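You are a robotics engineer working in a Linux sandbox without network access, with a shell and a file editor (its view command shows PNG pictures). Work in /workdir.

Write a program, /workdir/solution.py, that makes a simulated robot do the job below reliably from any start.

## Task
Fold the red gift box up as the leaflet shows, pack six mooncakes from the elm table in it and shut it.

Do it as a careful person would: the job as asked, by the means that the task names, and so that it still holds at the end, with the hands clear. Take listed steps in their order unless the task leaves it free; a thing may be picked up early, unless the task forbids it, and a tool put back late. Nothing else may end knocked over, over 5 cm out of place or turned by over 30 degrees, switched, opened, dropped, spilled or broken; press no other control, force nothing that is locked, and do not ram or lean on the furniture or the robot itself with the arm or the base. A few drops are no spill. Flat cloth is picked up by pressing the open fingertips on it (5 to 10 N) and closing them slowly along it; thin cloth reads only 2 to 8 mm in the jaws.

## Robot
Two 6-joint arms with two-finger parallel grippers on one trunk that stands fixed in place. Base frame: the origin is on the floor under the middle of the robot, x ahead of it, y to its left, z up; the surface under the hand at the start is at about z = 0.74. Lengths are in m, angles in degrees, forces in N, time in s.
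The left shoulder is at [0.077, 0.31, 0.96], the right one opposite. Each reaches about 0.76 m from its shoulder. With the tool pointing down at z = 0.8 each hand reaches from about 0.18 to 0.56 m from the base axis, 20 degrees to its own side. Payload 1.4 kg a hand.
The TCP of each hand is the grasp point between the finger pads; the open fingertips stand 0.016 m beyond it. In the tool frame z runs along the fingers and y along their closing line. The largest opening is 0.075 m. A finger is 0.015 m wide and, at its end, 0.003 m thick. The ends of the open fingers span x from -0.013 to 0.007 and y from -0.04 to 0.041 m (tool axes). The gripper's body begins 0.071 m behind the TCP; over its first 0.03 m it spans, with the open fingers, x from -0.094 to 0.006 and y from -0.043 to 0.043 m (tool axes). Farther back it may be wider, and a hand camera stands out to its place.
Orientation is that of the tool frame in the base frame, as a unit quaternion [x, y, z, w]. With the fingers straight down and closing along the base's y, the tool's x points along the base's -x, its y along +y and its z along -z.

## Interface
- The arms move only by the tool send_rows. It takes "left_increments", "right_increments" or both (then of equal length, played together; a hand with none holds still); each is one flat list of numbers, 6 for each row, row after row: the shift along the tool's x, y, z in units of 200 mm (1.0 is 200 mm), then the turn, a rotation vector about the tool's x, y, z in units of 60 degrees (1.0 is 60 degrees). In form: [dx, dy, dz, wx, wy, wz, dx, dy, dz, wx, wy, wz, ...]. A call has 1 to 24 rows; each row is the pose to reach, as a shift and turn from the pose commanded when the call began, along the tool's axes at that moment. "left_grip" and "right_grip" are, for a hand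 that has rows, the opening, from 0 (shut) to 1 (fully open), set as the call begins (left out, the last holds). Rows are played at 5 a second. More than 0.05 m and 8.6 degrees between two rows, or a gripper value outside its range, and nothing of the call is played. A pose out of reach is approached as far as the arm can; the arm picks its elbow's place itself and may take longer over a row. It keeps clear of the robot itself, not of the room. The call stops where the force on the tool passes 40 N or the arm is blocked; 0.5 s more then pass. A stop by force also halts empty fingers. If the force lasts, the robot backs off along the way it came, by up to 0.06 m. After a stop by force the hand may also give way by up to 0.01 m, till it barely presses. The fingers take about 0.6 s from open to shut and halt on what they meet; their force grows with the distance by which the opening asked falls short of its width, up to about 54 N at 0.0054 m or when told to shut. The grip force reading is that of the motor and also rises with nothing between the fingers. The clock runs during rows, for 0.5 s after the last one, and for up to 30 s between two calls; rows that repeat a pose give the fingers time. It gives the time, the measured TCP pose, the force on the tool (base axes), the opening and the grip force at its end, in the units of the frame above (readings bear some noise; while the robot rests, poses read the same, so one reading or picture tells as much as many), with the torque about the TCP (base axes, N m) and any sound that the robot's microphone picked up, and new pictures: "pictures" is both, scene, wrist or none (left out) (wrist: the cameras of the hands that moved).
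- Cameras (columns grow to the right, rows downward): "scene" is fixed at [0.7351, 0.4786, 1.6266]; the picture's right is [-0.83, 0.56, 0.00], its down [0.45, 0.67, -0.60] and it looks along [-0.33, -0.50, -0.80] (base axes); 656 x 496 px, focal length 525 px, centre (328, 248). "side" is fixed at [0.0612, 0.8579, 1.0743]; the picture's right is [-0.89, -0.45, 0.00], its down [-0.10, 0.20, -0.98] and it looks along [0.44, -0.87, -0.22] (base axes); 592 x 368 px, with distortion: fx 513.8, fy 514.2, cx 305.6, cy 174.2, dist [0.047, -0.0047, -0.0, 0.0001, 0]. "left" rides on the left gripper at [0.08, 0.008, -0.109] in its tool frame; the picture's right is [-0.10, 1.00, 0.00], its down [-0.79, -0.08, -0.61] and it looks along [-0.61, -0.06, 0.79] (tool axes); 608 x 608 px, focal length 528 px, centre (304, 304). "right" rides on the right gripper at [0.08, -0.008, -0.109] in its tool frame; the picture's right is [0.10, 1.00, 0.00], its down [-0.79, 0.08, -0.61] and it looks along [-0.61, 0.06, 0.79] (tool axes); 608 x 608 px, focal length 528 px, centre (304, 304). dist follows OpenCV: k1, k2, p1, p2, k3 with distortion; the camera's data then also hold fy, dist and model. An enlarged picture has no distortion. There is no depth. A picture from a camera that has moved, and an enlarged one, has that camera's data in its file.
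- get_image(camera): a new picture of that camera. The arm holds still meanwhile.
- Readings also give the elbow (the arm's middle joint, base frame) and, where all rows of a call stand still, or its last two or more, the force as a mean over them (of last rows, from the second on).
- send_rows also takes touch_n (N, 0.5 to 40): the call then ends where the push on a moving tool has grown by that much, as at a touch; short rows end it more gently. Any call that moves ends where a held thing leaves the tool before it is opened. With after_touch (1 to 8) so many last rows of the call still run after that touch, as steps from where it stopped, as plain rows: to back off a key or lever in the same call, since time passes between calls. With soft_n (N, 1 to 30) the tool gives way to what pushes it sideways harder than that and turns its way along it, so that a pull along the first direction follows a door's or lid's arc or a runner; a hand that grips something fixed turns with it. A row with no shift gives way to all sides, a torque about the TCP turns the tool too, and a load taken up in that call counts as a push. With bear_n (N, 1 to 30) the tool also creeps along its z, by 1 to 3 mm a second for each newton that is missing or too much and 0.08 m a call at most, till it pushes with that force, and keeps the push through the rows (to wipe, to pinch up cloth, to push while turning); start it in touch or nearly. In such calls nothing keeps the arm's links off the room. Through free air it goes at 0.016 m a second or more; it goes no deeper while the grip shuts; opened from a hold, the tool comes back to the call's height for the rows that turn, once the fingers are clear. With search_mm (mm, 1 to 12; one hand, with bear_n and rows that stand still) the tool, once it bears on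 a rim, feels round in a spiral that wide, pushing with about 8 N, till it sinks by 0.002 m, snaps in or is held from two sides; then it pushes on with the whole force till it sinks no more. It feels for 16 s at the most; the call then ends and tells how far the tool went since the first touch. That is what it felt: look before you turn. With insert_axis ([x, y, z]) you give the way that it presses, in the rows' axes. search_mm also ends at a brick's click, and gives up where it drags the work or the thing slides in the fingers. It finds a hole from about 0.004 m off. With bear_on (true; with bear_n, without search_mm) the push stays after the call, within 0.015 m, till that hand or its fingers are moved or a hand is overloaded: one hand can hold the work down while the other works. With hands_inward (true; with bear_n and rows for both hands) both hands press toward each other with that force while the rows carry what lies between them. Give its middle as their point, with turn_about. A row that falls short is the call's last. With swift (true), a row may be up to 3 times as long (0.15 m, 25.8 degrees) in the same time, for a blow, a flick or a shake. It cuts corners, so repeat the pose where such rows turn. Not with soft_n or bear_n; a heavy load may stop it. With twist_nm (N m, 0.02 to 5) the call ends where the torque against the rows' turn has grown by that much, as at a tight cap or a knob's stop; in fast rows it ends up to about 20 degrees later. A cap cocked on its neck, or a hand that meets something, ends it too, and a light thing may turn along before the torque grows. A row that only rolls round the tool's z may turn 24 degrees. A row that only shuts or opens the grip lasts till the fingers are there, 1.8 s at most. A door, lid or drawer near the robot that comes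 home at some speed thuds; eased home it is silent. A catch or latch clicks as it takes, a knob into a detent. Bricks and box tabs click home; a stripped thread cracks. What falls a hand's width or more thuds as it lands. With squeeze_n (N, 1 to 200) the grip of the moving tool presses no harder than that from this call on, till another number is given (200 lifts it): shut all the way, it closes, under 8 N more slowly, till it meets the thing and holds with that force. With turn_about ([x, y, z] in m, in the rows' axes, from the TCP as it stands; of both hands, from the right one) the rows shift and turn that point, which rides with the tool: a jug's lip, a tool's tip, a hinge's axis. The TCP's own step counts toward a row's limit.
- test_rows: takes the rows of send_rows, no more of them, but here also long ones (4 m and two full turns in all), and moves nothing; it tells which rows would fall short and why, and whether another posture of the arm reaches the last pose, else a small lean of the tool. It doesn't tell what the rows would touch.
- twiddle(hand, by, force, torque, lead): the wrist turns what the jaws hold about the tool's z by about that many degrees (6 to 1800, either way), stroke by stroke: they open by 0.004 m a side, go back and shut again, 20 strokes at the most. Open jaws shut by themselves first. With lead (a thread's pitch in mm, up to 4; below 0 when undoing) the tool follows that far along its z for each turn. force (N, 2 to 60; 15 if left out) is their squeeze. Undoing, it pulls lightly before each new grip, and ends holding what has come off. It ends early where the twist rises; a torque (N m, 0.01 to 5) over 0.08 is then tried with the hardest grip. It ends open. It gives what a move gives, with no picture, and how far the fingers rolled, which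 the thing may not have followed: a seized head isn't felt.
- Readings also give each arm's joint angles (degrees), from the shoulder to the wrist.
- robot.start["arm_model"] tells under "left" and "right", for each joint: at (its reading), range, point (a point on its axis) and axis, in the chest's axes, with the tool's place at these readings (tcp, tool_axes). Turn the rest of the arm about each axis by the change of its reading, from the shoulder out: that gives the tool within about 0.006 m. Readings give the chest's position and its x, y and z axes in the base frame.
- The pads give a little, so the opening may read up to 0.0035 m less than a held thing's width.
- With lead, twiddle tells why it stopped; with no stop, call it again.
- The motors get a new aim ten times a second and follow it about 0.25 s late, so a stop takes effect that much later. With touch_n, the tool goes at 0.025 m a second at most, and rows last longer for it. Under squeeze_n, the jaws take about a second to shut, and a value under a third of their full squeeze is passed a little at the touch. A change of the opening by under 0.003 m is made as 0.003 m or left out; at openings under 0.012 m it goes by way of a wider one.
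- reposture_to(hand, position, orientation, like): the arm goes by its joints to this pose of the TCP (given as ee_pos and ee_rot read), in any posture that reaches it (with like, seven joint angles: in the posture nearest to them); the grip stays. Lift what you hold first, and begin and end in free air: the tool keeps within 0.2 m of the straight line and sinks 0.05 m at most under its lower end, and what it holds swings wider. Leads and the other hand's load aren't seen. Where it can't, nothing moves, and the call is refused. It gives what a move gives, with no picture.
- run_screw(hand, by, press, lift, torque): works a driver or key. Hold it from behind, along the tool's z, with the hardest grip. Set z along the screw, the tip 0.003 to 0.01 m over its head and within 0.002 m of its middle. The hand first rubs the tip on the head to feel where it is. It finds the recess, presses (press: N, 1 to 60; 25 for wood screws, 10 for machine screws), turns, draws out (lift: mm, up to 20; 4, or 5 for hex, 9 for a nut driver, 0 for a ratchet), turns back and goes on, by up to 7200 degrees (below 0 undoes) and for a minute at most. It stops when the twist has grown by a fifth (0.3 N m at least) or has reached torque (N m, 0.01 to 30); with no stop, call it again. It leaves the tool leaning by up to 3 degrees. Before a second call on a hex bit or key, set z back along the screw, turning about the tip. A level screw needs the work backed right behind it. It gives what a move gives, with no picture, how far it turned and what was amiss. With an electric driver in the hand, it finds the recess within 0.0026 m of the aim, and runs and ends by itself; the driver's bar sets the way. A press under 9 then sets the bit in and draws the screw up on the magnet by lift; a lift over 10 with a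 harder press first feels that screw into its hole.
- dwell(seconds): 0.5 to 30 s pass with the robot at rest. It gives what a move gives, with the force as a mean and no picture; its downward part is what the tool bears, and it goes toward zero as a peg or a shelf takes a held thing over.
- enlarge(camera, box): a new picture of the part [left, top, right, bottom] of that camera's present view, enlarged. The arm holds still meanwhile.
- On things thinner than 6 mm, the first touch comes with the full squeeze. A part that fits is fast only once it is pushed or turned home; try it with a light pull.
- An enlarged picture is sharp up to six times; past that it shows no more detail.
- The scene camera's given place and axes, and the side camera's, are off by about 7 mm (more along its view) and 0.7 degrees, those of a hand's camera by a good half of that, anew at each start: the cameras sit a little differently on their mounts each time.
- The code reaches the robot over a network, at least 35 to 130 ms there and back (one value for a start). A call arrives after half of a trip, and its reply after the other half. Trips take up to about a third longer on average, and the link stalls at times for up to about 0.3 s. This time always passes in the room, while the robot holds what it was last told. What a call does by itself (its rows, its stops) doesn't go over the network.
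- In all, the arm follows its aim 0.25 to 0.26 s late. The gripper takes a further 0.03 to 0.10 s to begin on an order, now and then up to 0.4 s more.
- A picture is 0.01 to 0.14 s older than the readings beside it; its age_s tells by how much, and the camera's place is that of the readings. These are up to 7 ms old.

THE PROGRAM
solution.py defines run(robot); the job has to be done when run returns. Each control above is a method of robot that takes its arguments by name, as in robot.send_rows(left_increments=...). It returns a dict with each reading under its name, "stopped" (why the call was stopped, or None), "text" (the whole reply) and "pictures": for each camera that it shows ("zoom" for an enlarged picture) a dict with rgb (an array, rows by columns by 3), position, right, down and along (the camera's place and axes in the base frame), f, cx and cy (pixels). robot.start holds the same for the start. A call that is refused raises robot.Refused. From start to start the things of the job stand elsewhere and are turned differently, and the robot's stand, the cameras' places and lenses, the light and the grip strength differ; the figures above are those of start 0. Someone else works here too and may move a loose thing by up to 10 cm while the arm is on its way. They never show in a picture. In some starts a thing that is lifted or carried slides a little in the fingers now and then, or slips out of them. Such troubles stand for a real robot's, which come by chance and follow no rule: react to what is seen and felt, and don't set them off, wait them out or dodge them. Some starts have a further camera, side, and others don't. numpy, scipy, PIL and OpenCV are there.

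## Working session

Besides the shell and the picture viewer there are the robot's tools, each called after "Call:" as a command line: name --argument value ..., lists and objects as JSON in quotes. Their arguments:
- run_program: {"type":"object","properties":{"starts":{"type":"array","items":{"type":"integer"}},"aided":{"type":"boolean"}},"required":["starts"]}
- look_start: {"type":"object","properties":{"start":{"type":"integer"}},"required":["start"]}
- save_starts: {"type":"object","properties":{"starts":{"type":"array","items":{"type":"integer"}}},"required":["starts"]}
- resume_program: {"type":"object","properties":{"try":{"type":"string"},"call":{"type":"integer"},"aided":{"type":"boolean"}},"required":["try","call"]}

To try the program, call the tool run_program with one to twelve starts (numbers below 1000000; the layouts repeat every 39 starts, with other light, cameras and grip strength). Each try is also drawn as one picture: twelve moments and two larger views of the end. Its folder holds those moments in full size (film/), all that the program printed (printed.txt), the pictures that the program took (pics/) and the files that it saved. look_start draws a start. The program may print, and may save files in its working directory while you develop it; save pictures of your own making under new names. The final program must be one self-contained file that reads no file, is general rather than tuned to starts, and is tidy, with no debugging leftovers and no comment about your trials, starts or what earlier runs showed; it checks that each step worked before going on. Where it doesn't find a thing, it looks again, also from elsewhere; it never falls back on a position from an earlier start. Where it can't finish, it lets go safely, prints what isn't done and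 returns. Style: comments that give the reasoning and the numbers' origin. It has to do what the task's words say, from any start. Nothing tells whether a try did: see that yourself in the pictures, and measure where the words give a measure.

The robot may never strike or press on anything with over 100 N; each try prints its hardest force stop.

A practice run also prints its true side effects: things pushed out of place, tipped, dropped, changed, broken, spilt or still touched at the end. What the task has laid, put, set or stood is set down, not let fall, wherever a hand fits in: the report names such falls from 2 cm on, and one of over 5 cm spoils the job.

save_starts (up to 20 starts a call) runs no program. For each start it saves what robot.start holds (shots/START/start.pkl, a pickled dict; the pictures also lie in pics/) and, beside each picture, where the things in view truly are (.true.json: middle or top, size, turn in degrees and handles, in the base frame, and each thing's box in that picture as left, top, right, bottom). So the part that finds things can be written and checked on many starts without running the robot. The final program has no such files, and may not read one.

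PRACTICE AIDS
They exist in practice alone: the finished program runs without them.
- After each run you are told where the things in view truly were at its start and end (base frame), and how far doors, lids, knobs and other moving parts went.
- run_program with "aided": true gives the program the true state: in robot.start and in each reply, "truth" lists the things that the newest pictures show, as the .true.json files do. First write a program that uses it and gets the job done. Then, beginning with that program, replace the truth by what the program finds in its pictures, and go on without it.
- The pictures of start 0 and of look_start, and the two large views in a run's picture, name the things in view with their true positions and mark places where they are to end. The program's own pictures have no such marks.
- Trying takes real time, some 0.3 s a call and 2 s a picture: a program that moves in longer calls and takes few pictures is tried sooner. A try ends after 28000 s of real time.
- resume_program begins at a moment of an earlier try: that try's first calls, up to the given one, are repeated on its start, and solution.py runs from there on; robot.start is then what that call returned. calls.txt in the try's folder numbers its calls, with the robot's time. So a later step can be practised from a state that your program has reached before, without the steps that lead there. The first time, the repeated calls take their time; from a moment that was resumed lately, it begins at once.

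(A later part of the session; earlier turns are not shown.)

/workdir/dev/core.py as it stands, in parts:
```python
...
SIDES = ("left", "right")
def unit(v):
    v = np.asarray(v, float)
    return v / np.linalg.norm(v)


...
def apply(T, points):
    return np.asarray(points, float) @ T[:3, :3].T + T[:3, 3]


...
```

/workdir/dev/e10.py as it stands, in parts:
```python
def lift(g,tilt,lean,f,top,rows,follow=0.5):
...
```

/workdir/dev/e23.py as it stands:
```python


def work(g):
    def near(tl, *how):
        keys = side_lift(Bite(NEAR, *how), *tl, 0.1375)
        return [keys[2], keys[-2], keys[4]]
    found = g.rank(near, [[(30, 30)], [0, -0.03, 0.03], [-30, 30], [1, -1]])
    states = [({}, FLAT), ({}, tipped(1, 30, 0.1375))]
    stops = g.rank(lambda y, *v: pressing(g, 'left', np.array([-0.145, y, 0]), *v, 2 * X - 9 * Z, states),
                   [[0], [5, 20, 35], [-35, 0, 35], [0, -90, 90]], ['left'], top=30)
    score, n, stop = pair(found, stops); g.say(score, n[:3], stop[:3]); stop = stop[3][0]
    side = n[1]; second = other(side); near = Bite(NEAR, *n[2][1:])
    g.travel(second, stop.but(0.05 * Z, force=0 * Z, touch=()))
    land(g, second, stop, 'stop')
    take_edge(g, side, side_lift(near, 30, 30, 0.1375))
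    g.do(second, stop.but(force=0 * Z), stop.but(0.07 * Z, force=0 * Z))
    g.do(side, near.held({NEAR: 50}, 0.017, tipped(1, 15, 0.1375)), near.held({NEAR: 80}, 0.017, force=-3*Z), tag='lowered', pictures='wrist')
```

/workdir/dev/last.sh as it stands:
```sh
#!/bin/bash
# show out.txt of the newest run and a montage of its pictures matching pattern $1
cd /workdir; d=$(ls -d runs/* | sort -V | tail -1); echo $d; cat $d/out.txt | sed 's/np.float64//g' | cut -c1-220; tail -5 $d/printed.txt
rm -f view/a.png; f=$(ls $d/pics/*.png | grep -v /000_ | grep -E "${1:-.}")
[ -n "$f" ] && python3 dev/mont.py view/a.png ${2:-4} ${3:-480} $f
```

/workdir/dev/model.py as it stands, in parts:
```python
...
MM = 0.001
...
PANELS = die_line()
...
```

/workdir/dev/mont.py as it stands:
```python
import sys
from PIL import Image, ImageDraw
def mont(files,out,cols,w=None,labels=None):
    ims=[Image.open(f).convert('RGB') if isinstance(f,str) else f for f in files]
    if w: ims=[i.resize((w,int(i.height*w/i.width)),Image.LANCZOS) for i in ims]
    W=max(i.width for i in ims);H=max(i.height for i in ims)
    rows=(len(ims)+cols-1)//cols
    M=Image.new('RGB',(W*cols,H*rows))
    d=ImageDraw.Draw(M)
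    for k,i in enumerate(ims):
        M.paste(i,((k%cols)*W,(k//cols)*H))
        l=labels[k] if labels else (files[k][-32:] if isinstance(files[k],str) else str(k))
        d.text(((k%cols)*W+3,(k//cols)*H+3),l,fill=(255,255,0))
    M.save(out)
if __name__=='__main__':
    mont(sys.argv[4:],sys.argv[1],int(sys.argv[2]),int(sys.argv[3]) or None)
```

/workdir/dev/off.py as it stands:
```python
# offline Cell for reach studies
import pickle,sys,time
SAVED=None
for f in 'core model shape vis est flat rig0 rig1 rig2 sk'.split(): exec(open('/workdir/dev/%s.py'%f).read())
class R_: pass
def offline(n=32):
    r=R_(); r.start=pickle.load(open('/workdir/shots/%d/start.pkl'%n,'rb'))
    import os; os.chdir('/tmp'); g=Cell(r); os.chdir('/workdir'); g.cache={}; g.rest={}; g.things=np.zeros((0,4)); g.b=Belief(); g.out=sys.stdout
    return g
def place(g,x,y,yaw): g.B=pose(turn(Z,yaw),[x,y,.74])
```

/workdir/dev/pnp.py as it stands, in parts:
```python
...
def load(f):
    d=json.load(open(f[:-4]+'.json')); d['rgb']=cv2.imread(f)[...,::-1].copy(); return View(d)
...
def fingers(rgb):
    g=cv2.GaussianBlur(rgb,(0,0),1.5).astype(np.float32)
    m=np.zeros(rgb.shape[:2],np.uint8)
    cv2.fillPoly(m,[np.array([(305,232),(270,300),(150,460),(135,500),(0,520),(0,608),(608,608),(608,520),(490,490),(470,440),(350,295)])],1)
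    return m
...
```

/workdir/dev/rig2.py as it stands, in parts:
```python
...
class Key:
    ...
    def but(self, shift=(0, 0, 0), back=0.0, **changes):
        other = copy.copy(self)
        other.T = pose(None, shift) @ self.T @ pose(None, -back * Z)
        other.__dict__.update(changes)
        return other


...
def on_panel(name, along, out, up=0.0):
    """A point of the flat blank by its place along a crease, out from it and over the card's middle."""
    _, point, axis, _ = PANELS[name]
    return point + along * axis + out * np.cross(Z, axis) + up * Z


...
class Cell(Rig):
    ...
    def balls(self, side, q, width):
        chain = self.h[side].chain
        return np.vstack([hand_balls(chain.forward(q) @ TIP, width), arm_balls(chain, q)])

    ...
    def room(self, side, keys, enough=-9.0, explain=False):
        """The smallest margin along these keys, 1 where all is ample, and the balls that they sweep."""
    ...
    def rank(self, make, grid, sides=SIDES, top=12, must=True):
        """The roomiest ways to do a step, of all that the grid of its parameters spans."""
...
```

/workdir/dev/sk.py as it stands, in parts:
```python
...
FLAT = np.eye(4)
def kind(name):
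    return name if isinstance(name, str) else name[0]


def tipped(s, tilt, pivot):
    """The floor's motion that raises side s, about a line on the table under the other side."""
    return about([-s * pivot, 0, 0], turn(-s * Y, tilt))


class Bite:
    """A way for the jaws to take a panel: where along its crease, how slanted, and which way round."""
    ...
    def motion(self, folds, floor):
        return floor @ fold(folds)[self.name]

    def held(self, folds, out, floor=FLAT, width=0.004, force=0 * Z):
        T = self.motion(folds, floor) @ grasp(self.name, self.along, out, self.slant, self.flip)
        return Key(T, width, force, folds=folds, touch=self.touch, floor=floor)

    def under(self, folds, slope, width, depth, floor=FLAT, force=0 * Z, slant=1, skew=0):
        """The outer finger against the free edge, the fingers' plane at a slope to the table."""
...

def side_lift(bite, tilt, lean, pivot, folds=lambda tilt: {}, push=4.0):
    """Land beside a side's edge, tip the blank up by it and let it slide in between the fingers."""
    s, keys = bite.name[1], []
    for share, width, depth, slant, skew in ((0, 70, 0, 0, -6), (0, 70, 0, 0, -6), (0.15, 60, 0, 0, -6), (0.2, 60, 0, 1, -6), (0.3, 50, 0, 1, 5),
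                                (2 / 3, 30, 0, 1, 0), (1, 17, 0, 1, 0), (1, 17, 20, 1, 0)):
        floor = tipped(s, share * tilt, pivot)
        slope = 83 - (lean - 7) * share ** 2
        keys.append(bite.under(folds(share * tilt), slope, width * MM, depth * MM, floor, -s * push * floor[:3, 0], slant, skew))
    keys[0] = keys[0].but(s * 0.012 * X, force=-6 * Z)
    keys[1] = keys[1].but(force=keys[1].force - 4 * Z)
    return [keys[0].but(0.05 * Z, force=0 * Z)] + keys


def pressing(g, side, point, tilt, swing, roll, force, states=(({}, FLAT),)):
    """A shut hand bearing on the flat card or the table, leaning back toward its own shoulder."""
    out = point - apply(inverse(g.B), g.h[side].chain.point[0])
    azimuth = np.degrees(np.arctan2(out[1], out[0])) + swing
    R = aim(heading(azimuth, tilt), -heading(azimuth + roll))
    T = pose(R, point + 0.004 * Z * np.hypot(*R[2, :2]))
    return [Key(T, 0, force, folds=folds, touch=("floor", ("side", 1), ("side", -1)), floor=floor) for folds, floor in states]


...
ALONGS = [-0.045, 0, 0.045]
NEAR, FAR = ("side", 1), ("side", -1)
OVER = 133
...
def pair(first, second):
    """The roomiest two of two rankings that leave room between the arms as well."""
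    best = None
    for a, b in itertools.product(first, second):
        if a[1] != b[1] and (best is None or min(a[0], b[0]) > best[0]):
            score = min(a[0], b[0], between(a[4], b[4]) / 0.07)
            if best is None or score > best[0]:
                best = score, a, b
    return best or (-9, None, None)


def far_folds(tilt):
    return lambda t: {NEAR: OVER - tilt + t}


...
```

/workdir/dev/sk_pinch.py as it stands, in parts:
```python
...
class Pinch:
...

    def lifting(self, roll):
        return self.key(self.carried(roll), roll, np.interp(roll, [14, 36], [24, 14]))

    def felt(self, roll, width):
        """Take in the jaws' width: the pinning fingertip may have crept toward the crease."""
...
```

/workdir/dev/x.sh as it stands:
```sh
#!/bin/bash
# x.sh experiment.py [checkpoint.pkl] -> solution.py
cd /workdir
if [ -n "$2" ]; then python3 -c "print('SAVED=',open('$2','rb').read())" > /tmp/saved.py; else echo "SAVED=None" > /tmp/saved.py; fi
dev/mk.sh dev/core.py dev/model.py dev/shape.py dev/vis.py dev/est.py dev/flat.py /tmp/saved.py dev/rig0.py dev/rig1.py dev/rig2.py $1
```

```bash
cd /workdir; cat > /tmp/t.py <<'E'
exec(open('/workdir/dev/off.py').read())
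g=offline()
S,model,chest=pickle.load(open('/tmp/S.pkl','rb'))
import collections
print(collections.Counter(s[0] for s in S))
grp=np.array(['fing']*72+['palm']*16+['cyl']*3+['stalk']*3+['cam']+['m5','m5','m45']+['j4','f1','f2','f3','f4','elb','u','u','u'])
def info(conf):
    a,b=[g.balls(s,conf[s],.075) for s in SIDES]
    D=cdist(a[:,:3],b[:,:3])-a[:,3:]-b[:,3]; return D
bad=[info(s[2]) for s in S if s[0].endswith('r arm') and all(v is not None for v in s[2].values())]
ok=[info(s[1]) for s in S if s[0].endswith('r arm') and all(v is not None for v in s[1].values())]
out=collections.defaultdict(list)
for D in bad:
    i,j=np.unravel_index(D.argmin(),D.shape); out[tuple(sorted((str(grp[i]),str(grp[j]))))].append(round(D.min()*1000))
for k,v in sorted(out.items(),key=lambda kv:-max(kv[1])): print(k,sorted(v))
print(np.percentile([D.min()*1000 for D in ok],[0,5,25,50,75,95,100]))
E
python3 /tmp/t.py
```

```text
Counter({'ok': 498, 'the arm would meet the other arm': 207, "the arm would meet the robot's body": 195})
('fing', 'palm') [-20, -20, -18, -17, -16, -16, -15, -15, -13, -13, -12, -10, -9, -7, -7, -6, -3, -2, -1, 0, 0, 4, 4, 8, 8, 9, 14, 14, 16, 18, 25, 27, 28, 32, 34, 36, 36, 36, 41, 53, 61]
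('cyl', 'm5') [-13, -13, -6, -3, -3, -3, -1, 13, 14, 22, 30, 36, 59]
('cyl', 'palm') [-38, -33, -29, -18, 48, 55]
('m5', 'palm') [-9, -2, 2, 4, 5, 9, 38, 40, 43, 53]
('f1', 'j4') [53]
('palm', 'palm') [-26, -16, -7, -1, 13, 28, 45, 46, 48, 52]
('cam', 'cyl') [-29, -29, -26, -23, -19, -11, -9, -4, -4, 3, 21, 28, 33, 35, 49]
('cyl', 'fing') [-37, -18, -13, -11, -9, -6, -3, -2, 9, 10, 17, 23, 30, 44]
('j4', 'm5') [-9, -9, -3, 6, 7, 9, 14, 19, 22, 26, 37, 39, 44]
('cam', 'm5') [-36, -26, -26, -24, -24, -22, -14, -13, -13, -8, -6, 42]
('cam', 'palm') [-29, -21, -13, -10, -7, 23, 24, 39]
('fing', 'fing') [-18, -17, -16, -14, -14, -14, -14, -14, -12, -10, -9, -8, -7, -4, 0, 2, 16, 16, 17, 18, 30, 35]
('j4', 'j4') [15, 25, 26, 31]
('fing', 'm5') [-12, -11, -8, -5, -3, 0, 0, 1, 2, 3, 4, 6, 7, 27]
('cam', 'f1') [27]
('cam', 'fing') [-22, -12, -10, -9, -4, 10, 24]
('f2', 'j4') [16]
('m5', 'u') [12]
('m45', 'm5') [6, 11]
('j4', 'u') [6]
('cam', 'j4') [-10, -6]
('m5', 'stalk') [-27, -24, -12, -10]
('cam', 'm45') [-24, -10]
('palm', 'stalk') [-13]
('m5', 'm5') [-14]
('cam', 'stalk') [-20]
[-37.28468116 -17.28110193  -1.62828245  13.21626674  39.6102891
  63.1100274   81.64275625]
```

```bash
cd /workdir; sed -i 's#between(a\[4\], b\[4\]) / 0.07#between(a[4], b[4]) / 0.1#' dev/sk.py; sed -i 's#return \[keys\[2\], keys\[-2\], keys\[4\]\]#return [keys[2], keys[-2], keys[4], keys[0]]#; s#\[\[0\], \[5, 20, 35\], \[-35, 0, 35\], \[0, -90, 90\]\], \[.left.\], top=30#[[0,-.03], [5, 20, 35], [-60,-35, 0, 35], [0, -90, 90]], ["left"], top=70#' dev/e23.py; dev/x.sh "dev/sk.py dev/e23.py" runs/046_start32/cp_cal.pkl
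```

```text
(no output)
```

Call:
resume_program --try "046_start32" --call 10 --aided true

```text
start 32: the program ran to its end; ended at 62 s after 15 calls; force stops 0; side effects: cake box right side is still touched; picture: runs/049_start32/film.png
truly, at the start (base frame, m): red gift box middle [0.422, 0.037, 0.741], turned -179.0 degrees; mooncake middle [0.487, -0.297, 0.753], turned -10.0 degrees; red gift box inside top [0.422, 0.035, 0.743], turned -179.0 degrees; mooncake middle [0.638, -0.2, 0.753], turned 44.0 degrees; mooncake middle [0.501, 0.286, 0.753], turned -73.0 degrees; mooncake middle [0.642, 0.145, 0.753], turned 20.0 degrees; mooncake middle [0.407, -0.313, 0.753], turned -39.0 degrees; mooncake middle [0.353, 0.274, 0.753], turned -104.0 degrees; red gift box right lid wing middle [0.317, -0.152, 0.741], turned to 0.0 degrees (shut 90.0, open 0.0); red gift box right back ear middle [0.306, -0.059, 0.741], turned to 0.0 degrees (shut 90.0, open 0.0); red gift box lid middle [0.425, -0.147, 0.741], turned to 0.0 degrees (shut 90.0, open 0.0); red gift box back wall middle [0.423, -0.058, 0.741], turned to -0.0 degrees (shut 90.0, open 0.0); red gift box right side middle [0.305, 0.035, 0.741], turned to 0.0 degrees (shut 90.0, open 0.0); red gift box lid flap middle [0.426, -0.233, 0.741], turned to 0.0 degrees (shut 90.0, open 0.0); green lead middle [0.393, 0.445, 0.742]; wide green plug middle [0.372, 0.559, 0.744], turned -107.0 degrees
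truly, at the end (base frame, m): red gift box middle [0.429, 0.028, 0.743], turned -178.0 degrees; mooncake middle [0.487, -0.297, 0.753], turned -10.0 degrees; red gift box inside top [0.429, 0.026, 0.744], turned -178.0 degrees; mooncake middle [0.638, -0.2, 0.753], turned 44.0 degrees; mooncake middle [0.501, 0.286, 0.753], turned -73.0 degrees; mooncake middle [0.642, 0.145, 0.753], turned 20.0 degrees; mooncake middle [0.407, -0.313, 0.753], turned -39.0 degrees; mooncake middle [0.353, 0.274, 0.753], turned -104.0 degrees; red gift box right side middle [0.328, 0.024, 0.763], turned to 77.6 degrees (shut 90.0, open 0.0); red gift box right back ear middle [0.332, -0.07, 0.761], turned to 0.0 degrees (shut 90.0, open 0.0); red gift box left side middle [0.546, 0.032, 0.743], turned to 1.3 degrees (shut 90.0, open 0.0); red gift box left front ear middle [0.543, 0.128, 0.745], turned to 0.0 degrees (shut 90.0, open 0.0); red gift box right front ear middle [0.325, 0.12, 0.765], turned to 0.0 degrees (shut 90.0, open 0.0); red gift box back wall middle [0.433, -0.067, 0.741], turned to 1.1 degrees (shut 90.0, open 0.0); red gift box left back ear middle [0.549, -0.062, 0.742], turned to 1.3 degrees (shut 90.0, open 0.0); red gift box right lid wing middle [0.329, -0.163, 0.742], turned to 0.0 degrees (shut 90.0, open 0.0)
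truly, parts that move: red gift box right lid wing turns from 90 (shut) to 0 (open) degrees: 0 at the start, 0 to 0 on the way, 0 at the end; red gift box right back ear turns from 90 (shut) to 0 (open) degrees: 0 at the start, 0 to 0 on the way, 0 at the end; red gift box lid turns from 90 (shut) to 0 (open) degrees: 0 at the start, 0 to 0 on the way, 0 at the end; red gift box back wall turns from 90 (shut) to 0 (open) degrees: -0 at the start, -1.3 to 1.1 on the way, 1.1 at the end; red gift box right side turns from 90 (shut) to 0 (open) degrees: 0 at the start, 0 to 77.6 on the way, 77.6 at the end; red gift box lid flap turns from 90 (shut) to 0 (open) degrees: 0 at the start, 0 to 0 on the way, 0 at the end; red gift box right front ear turns from 90 (shut) to 0 (open) degrees: 0 at the start, 0 to 0 on the way, 0 at the end; red gift box left side turns from 90 (shut) to 0 (open) degrees: 0 at the start, 0 to 2.7 on the way, 1.3 at the end
```

```bash
cd /workdir; dev/last.sh 'right|left|zoom' 3 400
```

```text
runs/049_start32
10 0.9201 ((1.1349373671289287), 'right', [(30, 30), -0.03, 30, -1]) ((1.155960432031293), 'left', [-0.03, 35, -60, 0])
12 stop l err [3, 0, -2] F [2, 0, -9] w 0 46 box [0, 1] 0 (0, 0) 
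14 landed r err [2, -2, 5] F [-2, 0, -8] w 70 0 box [0, 1] 0 (0, 0) 
15 touch r err [2, -1, 5] F [-5, 0, -6] w 70 2 box [0, 1] 0 (0, 0) 
16 lift r err [-7, 4, -3] F [-3, -1, 2] w 60 1 box [-7, 4] 1 (6, 2) 
17 lift r err [-8, 4, 0] F [-2, -1, 0] w 60 2 box [-8, 5] 1 (15, 6) 
18 lift r err [-9, 6, -1] F [-2, -1, 0] w 50 1 box [-9, 6] 1 (21, 9) 
19 lift r err [-8, 8, -1] F [-2, -1, 0] w 30 0 box [-16, 7] 2 (47, 20) bw=-1
20 lift r err [-10, 8, -3] F [1, 1, 2] w 18 0 box [-25, 8] 3 (69, 30) ls=1 rs=2
21 lift r err [-6, 6, 1] F [-2, -1, -2] w 18 0 box [-25, 9] 3 (67, 29) bw=-1 ls=1 rs=2
23 pinch r err [-7, 3, 2] F [0, 0, 0] w 2 60 box [-20, 8] 2 (63, 27) ls=3 rs=30
25 lowered r err [-3, 2, 8] F [-1, -4, -10] w 2 60 box [-7, 10] 1 (2, 1) bw=1 lbe=1 ls=1 rs=78
25 real 74 cpu 3
25 checkpoint end call 25
```

View /workdir/view/a.png

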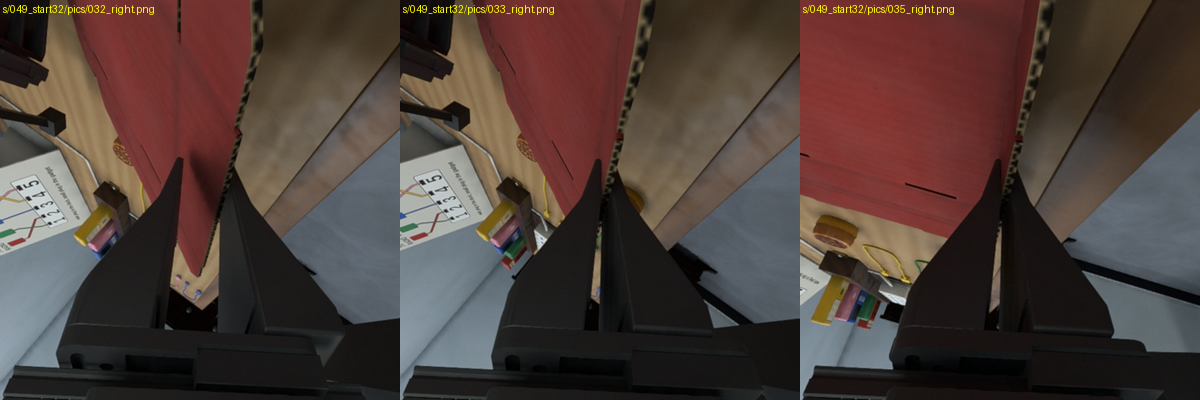

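```bash
cd /workdir
python3 - <<'E'
s=open('dev/sk.py').read()
a=s.index('def side_lift'); b=s.index('def pressing')
s=s[:a]+'''    def lift(self, shape, lean, push):
        """Land beside the free edge, lift it, and let it slide in between the fingers."""
        def edge(share):
            return apply(self.motion(*shape(share)), on_panel(self.name, self.along, self.length))

        clear = 0.024 / edge(1)[2]
        keys = []
        for share, width, depth, slant, skew in ((0, 70, 0, 0, -6), (0.8 * clear, 60, 0, 0, -6), (clear, 60, 0, 1, -6),
                                                 (clear + 0.06, 45, 0, 1, 5), (0.7, 30, 0, 1, 2), (1, 19, 0, 1, 0), (1, 19, 24, 1, 0)):
            folds, floor = shape(share)
            rise = (edge(share + 0.01) - edge(share))
            force = push * unit(np.cross(self.axis, rise))
            keys.append(self.under(folds, 83 - (lean - 7) * share ** 2, width * MM, depth * MM, floor, force, slant, skew))
        beside = keys[0].but(0.012 * np.cross(Z, self.axis), force=-6 * Z)
        return [beside.but(0.045 * Z, force=0 * Z), beside, keys[0].but(force=keys[0].force - 4 * Z)] + keys[1:]


def near_shape(tilt):
    return lambda share: ({}, tipped(1, share * tilt, 0.1375))


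def far_shape(tilt):
    return lambda share: ({NEAR: OVER - tilt * (1 - share)}, tipped(-1, share * tilt, 0.0964))


def front_shape(share):
    return {"front": 32 * share, "rim": 10 * share, "inner": 8 * share}, FLAT


def lid_shape(share):
    return {"back": 26 * share, "lid": 17 * share, "flap": 3 * share}, FLAT


def from_above(name, depth, lean, flip):
    """A bite on an ear or a wing from the end of its crease that is uppermost once it stands."""
    axis = PANELS[name][2]
    sign, top = (name[1] * axis[0], 0.0176) if "ear" in name[0] else (axis[1], 0.054)
    return Bite(name, sign * (top - depth), -sign * (90 - lean), flip)


'''+s[b:]
s=s.replace("\n\n\n    def lift","\n\n    def lift")
a=s.index('def far_folds'); s=s[:a]
open('dev/sk.py','w').write(s)
E
cat > /tmp/t.py <<'E'
exec(open('/workdir/dev/off.py').read())
g=offline()
S2={NEAR:80,FAR:80}; E4={**S2,**{(e,s):80 for e in('front ear','back ear') for s in(1,-1)}}
def pick(k): return [k[2],k[-2],k[4],k[0]]
def near(tl,*h): b=Bite(NEAR,*h); return pick(b.lift(near_shape(tl[0]),tl[1],4))+[b.held({NEAR:OVER},0.022,tipped(-1,55,.0964))]
def far(tl,*h): b=Bite(FAR,*h); return pick(b.lift(far_shape(tl[0]),tl[1],4))+[b.held({FAR:OVER,NEAR:80},0.022)]
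def ear(name): return lambda *h:[from_above(name,.022,*h).held({**S2,name:a},.028) for a in (0,130,65)]
def wing(s): return lambda sl,*h:[from_above(('wing',s),.025,*h).held({**E4,'back':sl[0],'lid':sl[1],('wing',s):a},.02) for a in (0,150,75)]
def front(*h): b=Bite('inner',*h); return pick(b.lift(front_shape,12,5))+[b.held({**E4,'rim':65,'inner':65},.02)]
def lid(*h): b=Bite('flap',*h); return pick(b.lift(lid_shape,15,4))+[b.held({**E4,'back':88,'lid':10,'flap':10},.015)]
SL=[-30,-20,20,30]; FL=[1,-1]; LE=[-30,-15,0,15,30,45]
jobs=[('near',near,[[(25,35),(35,25),(45,15)],ALONGS,SL,FL],SIDES),('far',far,[[(53,7),(60,0)],ALONGS,SL,FL],SIDES)]
jobs+=[('fe%d'%s,ear(('front ear',s)),[LE,FL],['left']) for s in(1,-1)]+[('be%d'%s,ear(('back ear',s)),[LE,FL],['right']) for s in(1,-1)]
jobs+=[('front',front,[ALONGS,SL,FL],['left']),('lid',lid,[ALONGS,SL,FL],['right'])]+[('w%d'%s,wing(s),[[(50,10),(80,10)],LE,FL],['right']) for s in(1,-1)]
for x in (.35,.40,.45,.50):
  for yaw in (150,165,180,195,210):
    place(g,x,0.02,yaw); o=[]
    for nm,mk,grid,sides in jobs:
      for side in sides:
        f=g.rank(mk,grid,[side],top=1,must=False)
        w=g.room(side,f[0][3],explain=True) if f else None
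        o.append('%s%s:%s'%(nm,side[0] if len(sides)>1 else '','--' if not f else '%.1f'%w[0]+('' if w[0]>.5 else '(%s%d)'%(kind(w[1][0])[:6],w[1][1]))))
    print(x,yaw,' '.join(o))
E
time python3 /tmp/t.py
```

```text
0.35 150 nearl:0.8 nearr:0.6 farl:-- farr:1.6 fe1:1.4 fe-1:-- be1:-1.1(trunk1) be-1:1.7 front:2.0 lid:-1.0(joints4) w1:-0.2(flap1) w-1:-0.1(joints0)
0.35 165 nearl:0.4(trunk3) nearr:1.0 farl:0.2(front 4) farr:0.9 fe1:0.6 fe-1:1.6 be1:-- be-1:2.2 front:1.5 lid:-0.2(trunk2) w1:-0.2(flap1) w-1:-0.2(flap1)
0.35 180 nearl:0.1(trunk3) nearr:0.1(trunk3) farl:0.7 farr:-0.1(joints1) fe1:-0.1(joints0) fe-1:2.3 be1:-1.1(joints0) be-1:2.2 front:1.1 lid:0.9 w1:-0.2(flap1) w-1:-0.4(joints0)
0.35 195 nearl:1.0 nearr:0.4(trunk3) farl:1.1 farr:-- fe1:-- fe-1:2.2 be1:0.7 be-1:1.7 front:0.2(trunk2) lid:1.6 w1:-1.5(joints0) w-1:-1.3(joints1)
0.35 210 nearl:0.6 nearr:0.8 farl:1.3 farr:-- fe1:-1.1(trunk1) fe-1:2.1 be1:1.4 be-1:-- front:-0.1(front 4) lid:2.0 w1:-1.2(flap2) w-1:--
0.4 150 nearl:1.3 nearr:1.8 farl:-- farr:0.5(joints3) fe1:1.7 fe-1:-- be1:-0.9(joints1) be-1:1.9 front:1.8 lid:-0.9(joints4) w1:-0.2(flap1) w-1:-0.2(flap1)
0.4 165 nearl:1.5 nearr:2.1 farl:-- farr:-1.4(joints1) fe1:1.1 fe-1:-- be1:-- be-1:1.3 front:2.0 lid:0.1(trunk2) w1:-0.2(flap1) w-1:-0.2(flap1)
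0.4 180 nearl:1.8 nearr:2.2 farl:0.0(joints3) farr:-- fe1:0.4(joints0) fe-1:1.9 be1:0.0(joints0) be-1:1.7 front:1.6 lid:1.3 w1:-0.5(joints0) w-1:-1.2(flap1)
0.4 195 nearl:2.2 nearr:1.7 farl:-0.9(joints1) farr:-- fe1:-- fe-1:2.0 be1:1.1 be-1:-- front:1.0 lid:1.7 w1:-- w-1:--
0.4 210 nearl:1.9 nearr:1.5 farl:1.1 farr:-- fe1:-1.1(joints1) fe-1:2.2 be1:1.7 be-1:-- front:0.4(joints4) lid:1.7 w1:-1.1(joints1) w-1:--
0.45 150 nearl:1.7 nearr:2.2 farl:-- farr:-- fe1:2.2 fe-1:-- be1:-- be-1:0.7 front:-0.7(front 4) lid:-1.1(joints4) w1:-0.2(flap1) w-1:-0.2(flap1)
0.45 165 nearl:1.9 nearr:2.1 farl:-- farr:-- fe1:1.5 fe-1:-- be1:-- be-1:-- front:1.8 lid:-0.1(joints4) w1:-0.2(flap1) w-1:-1.2(flap1)
0.45 180 nearl:2.2 nearr:2.1 farl:-- farr:-- fe1:0.5(joints0) fe-1:0.9 be1:-0.1(joints0) be-1:0.4(joints1) front:2.0 lid:1.3 w1:-1.5(joints1) w-1:--
0.45 195 nearl:2.1 nearr:2.2 farl:-- farr:-- fe1:-1.2(joints0) fe-1:1.2 be1:1.6 be-1:-- front:1.3 lid:1.8 w1:-- w-1:--
0.45 210 nearl:2.0 nearr:2.0 farl:-- farr:-- fe1:-- fe-1:1.3 be1:2.0 be-1:-- front:-0.1(joints4) lid:-- w1:-1.2(flap1) w-1:--
0.5 150 nearl:2.2 nearr:1.6 farl:-- farr:-- fe1:2.4 fe-1:-- be1:-- be-1:-- front:-- lid:-- w1:-0.2(flap1) w-1:-0.2(flap1)
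0.5 165 nearl:2.1 nearr:2.1 farl:-- farr:-- fe1:1.9 fe-1:-- be1:-- be-1:-- front:-0.7(front 4) lid:-- w1:-0.2(flap1) w-1:-1.2(flap1)
0.5 180 nearl:2.0 nearr:2.2 farl:-- farr:-- fe1:0.7 fe-1:-- be1:0.2(joints0) be-1:-- front:1.7 lid:1.2 w1:-- w-1:--
0.5 195 nearl:2.1 nearr:2.2 farl:-- farr:-- fe1:-1.3(joints0) fe-1:-- be1:1.4 be-1:-- front:1.1 lid:1.1 w1:-- w-1:--
0.5 210 nearl:2.2 nearr:2.4 farl:-- farr:-- fe1:-- fe-1:-- be1:2.5 be-1:-- front:-1.1(front 4) lid:-- w1:-- w-1:--
real	1m39.529s
user	1m39.341s
sys	0m0.192s
```

```bash
cd /workdir; ls; ls dev; wc -l dev/*.py
```

```text
dev
pics
runs
shots
solution.py
start0
view
apex.py
ba.py
core.py
e1.py
e10.py
e11.py
e12.py
e13.py
e14.py
e15.py
e16.py
e17.py
e18.py
e19.py
e2.py
e20.py
e21.py
e22.py
e23.py
e3.py
e4.py
e5.py
e6.py
e7.py
e8.py
e9.py
est.py
fitcol.py
fitcol2.py
fitcol3.py
flat.py
geo.py
kin.py
last.sh
leaf.py
mk.sh
model.py
mont.py
off.py
plot.py
pnp.py
rect.py
rig0.py
rig1.py
rig2.py
shape.py
sk.py
sk_old.py
sk_pinch.py
stiff.py
stiff2.py
t1.py
tab.py
top.py
vis.py
x.sh
y.sh
    15 dev/apex.py
    27 dev/ba.py
   183 dev/core.py
    21 dev/e1.py
    25 dev/e10.py
    14 dev/e11.py
    26 dev/e12.py
    22 dev/e13.py
    22 dev/e14.py
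    24 dev/e15.py
    21 dev/e16.py
    14 dev/e17.py
    29 dev/e18.py
     8 dev/e19.py
    19 dev/e2.py
     7 dev/e20.py
    17 dev/e21.py
     4 dev/e22.py
    17 dev/e23.py
    22 dev/e3.py
    19 dev/e4.py
    16 dev/e5.py
    14 dev/e6.py
    10 dev/e7.py
    14 dev/e8.py
    20 dev/e9.py
   126 dev/est.py
    14 dev/fitcol.py
    54 dev/fitcol2.py
    21 dev/fitcol3.py
    47 dev/flat.py
    23 dev/geo.py
    35 dev/kin.py
    19 dev/leaf.py
    90 dev/model.py
    16 dev/mont.py
    10 dev/off.py
    16 dev/plot.py
    67 dev/pnp.py
    16 dev/rect.py
    81 dev/rig0.py
    95 dev/rig1.py
   222 dev/rig2.py
    77 dev/shape.py
   115 dev/sk.py
   131 dev/sk_old.py
   176 dev/sk_pinch.py
    23 dev/stiff.py
    20 dev/stiff2.py
    20 dev/t1.py
    13 dev/tab.py
    11 dev/top.py
    61 dev/vis.py
  2229 total
```

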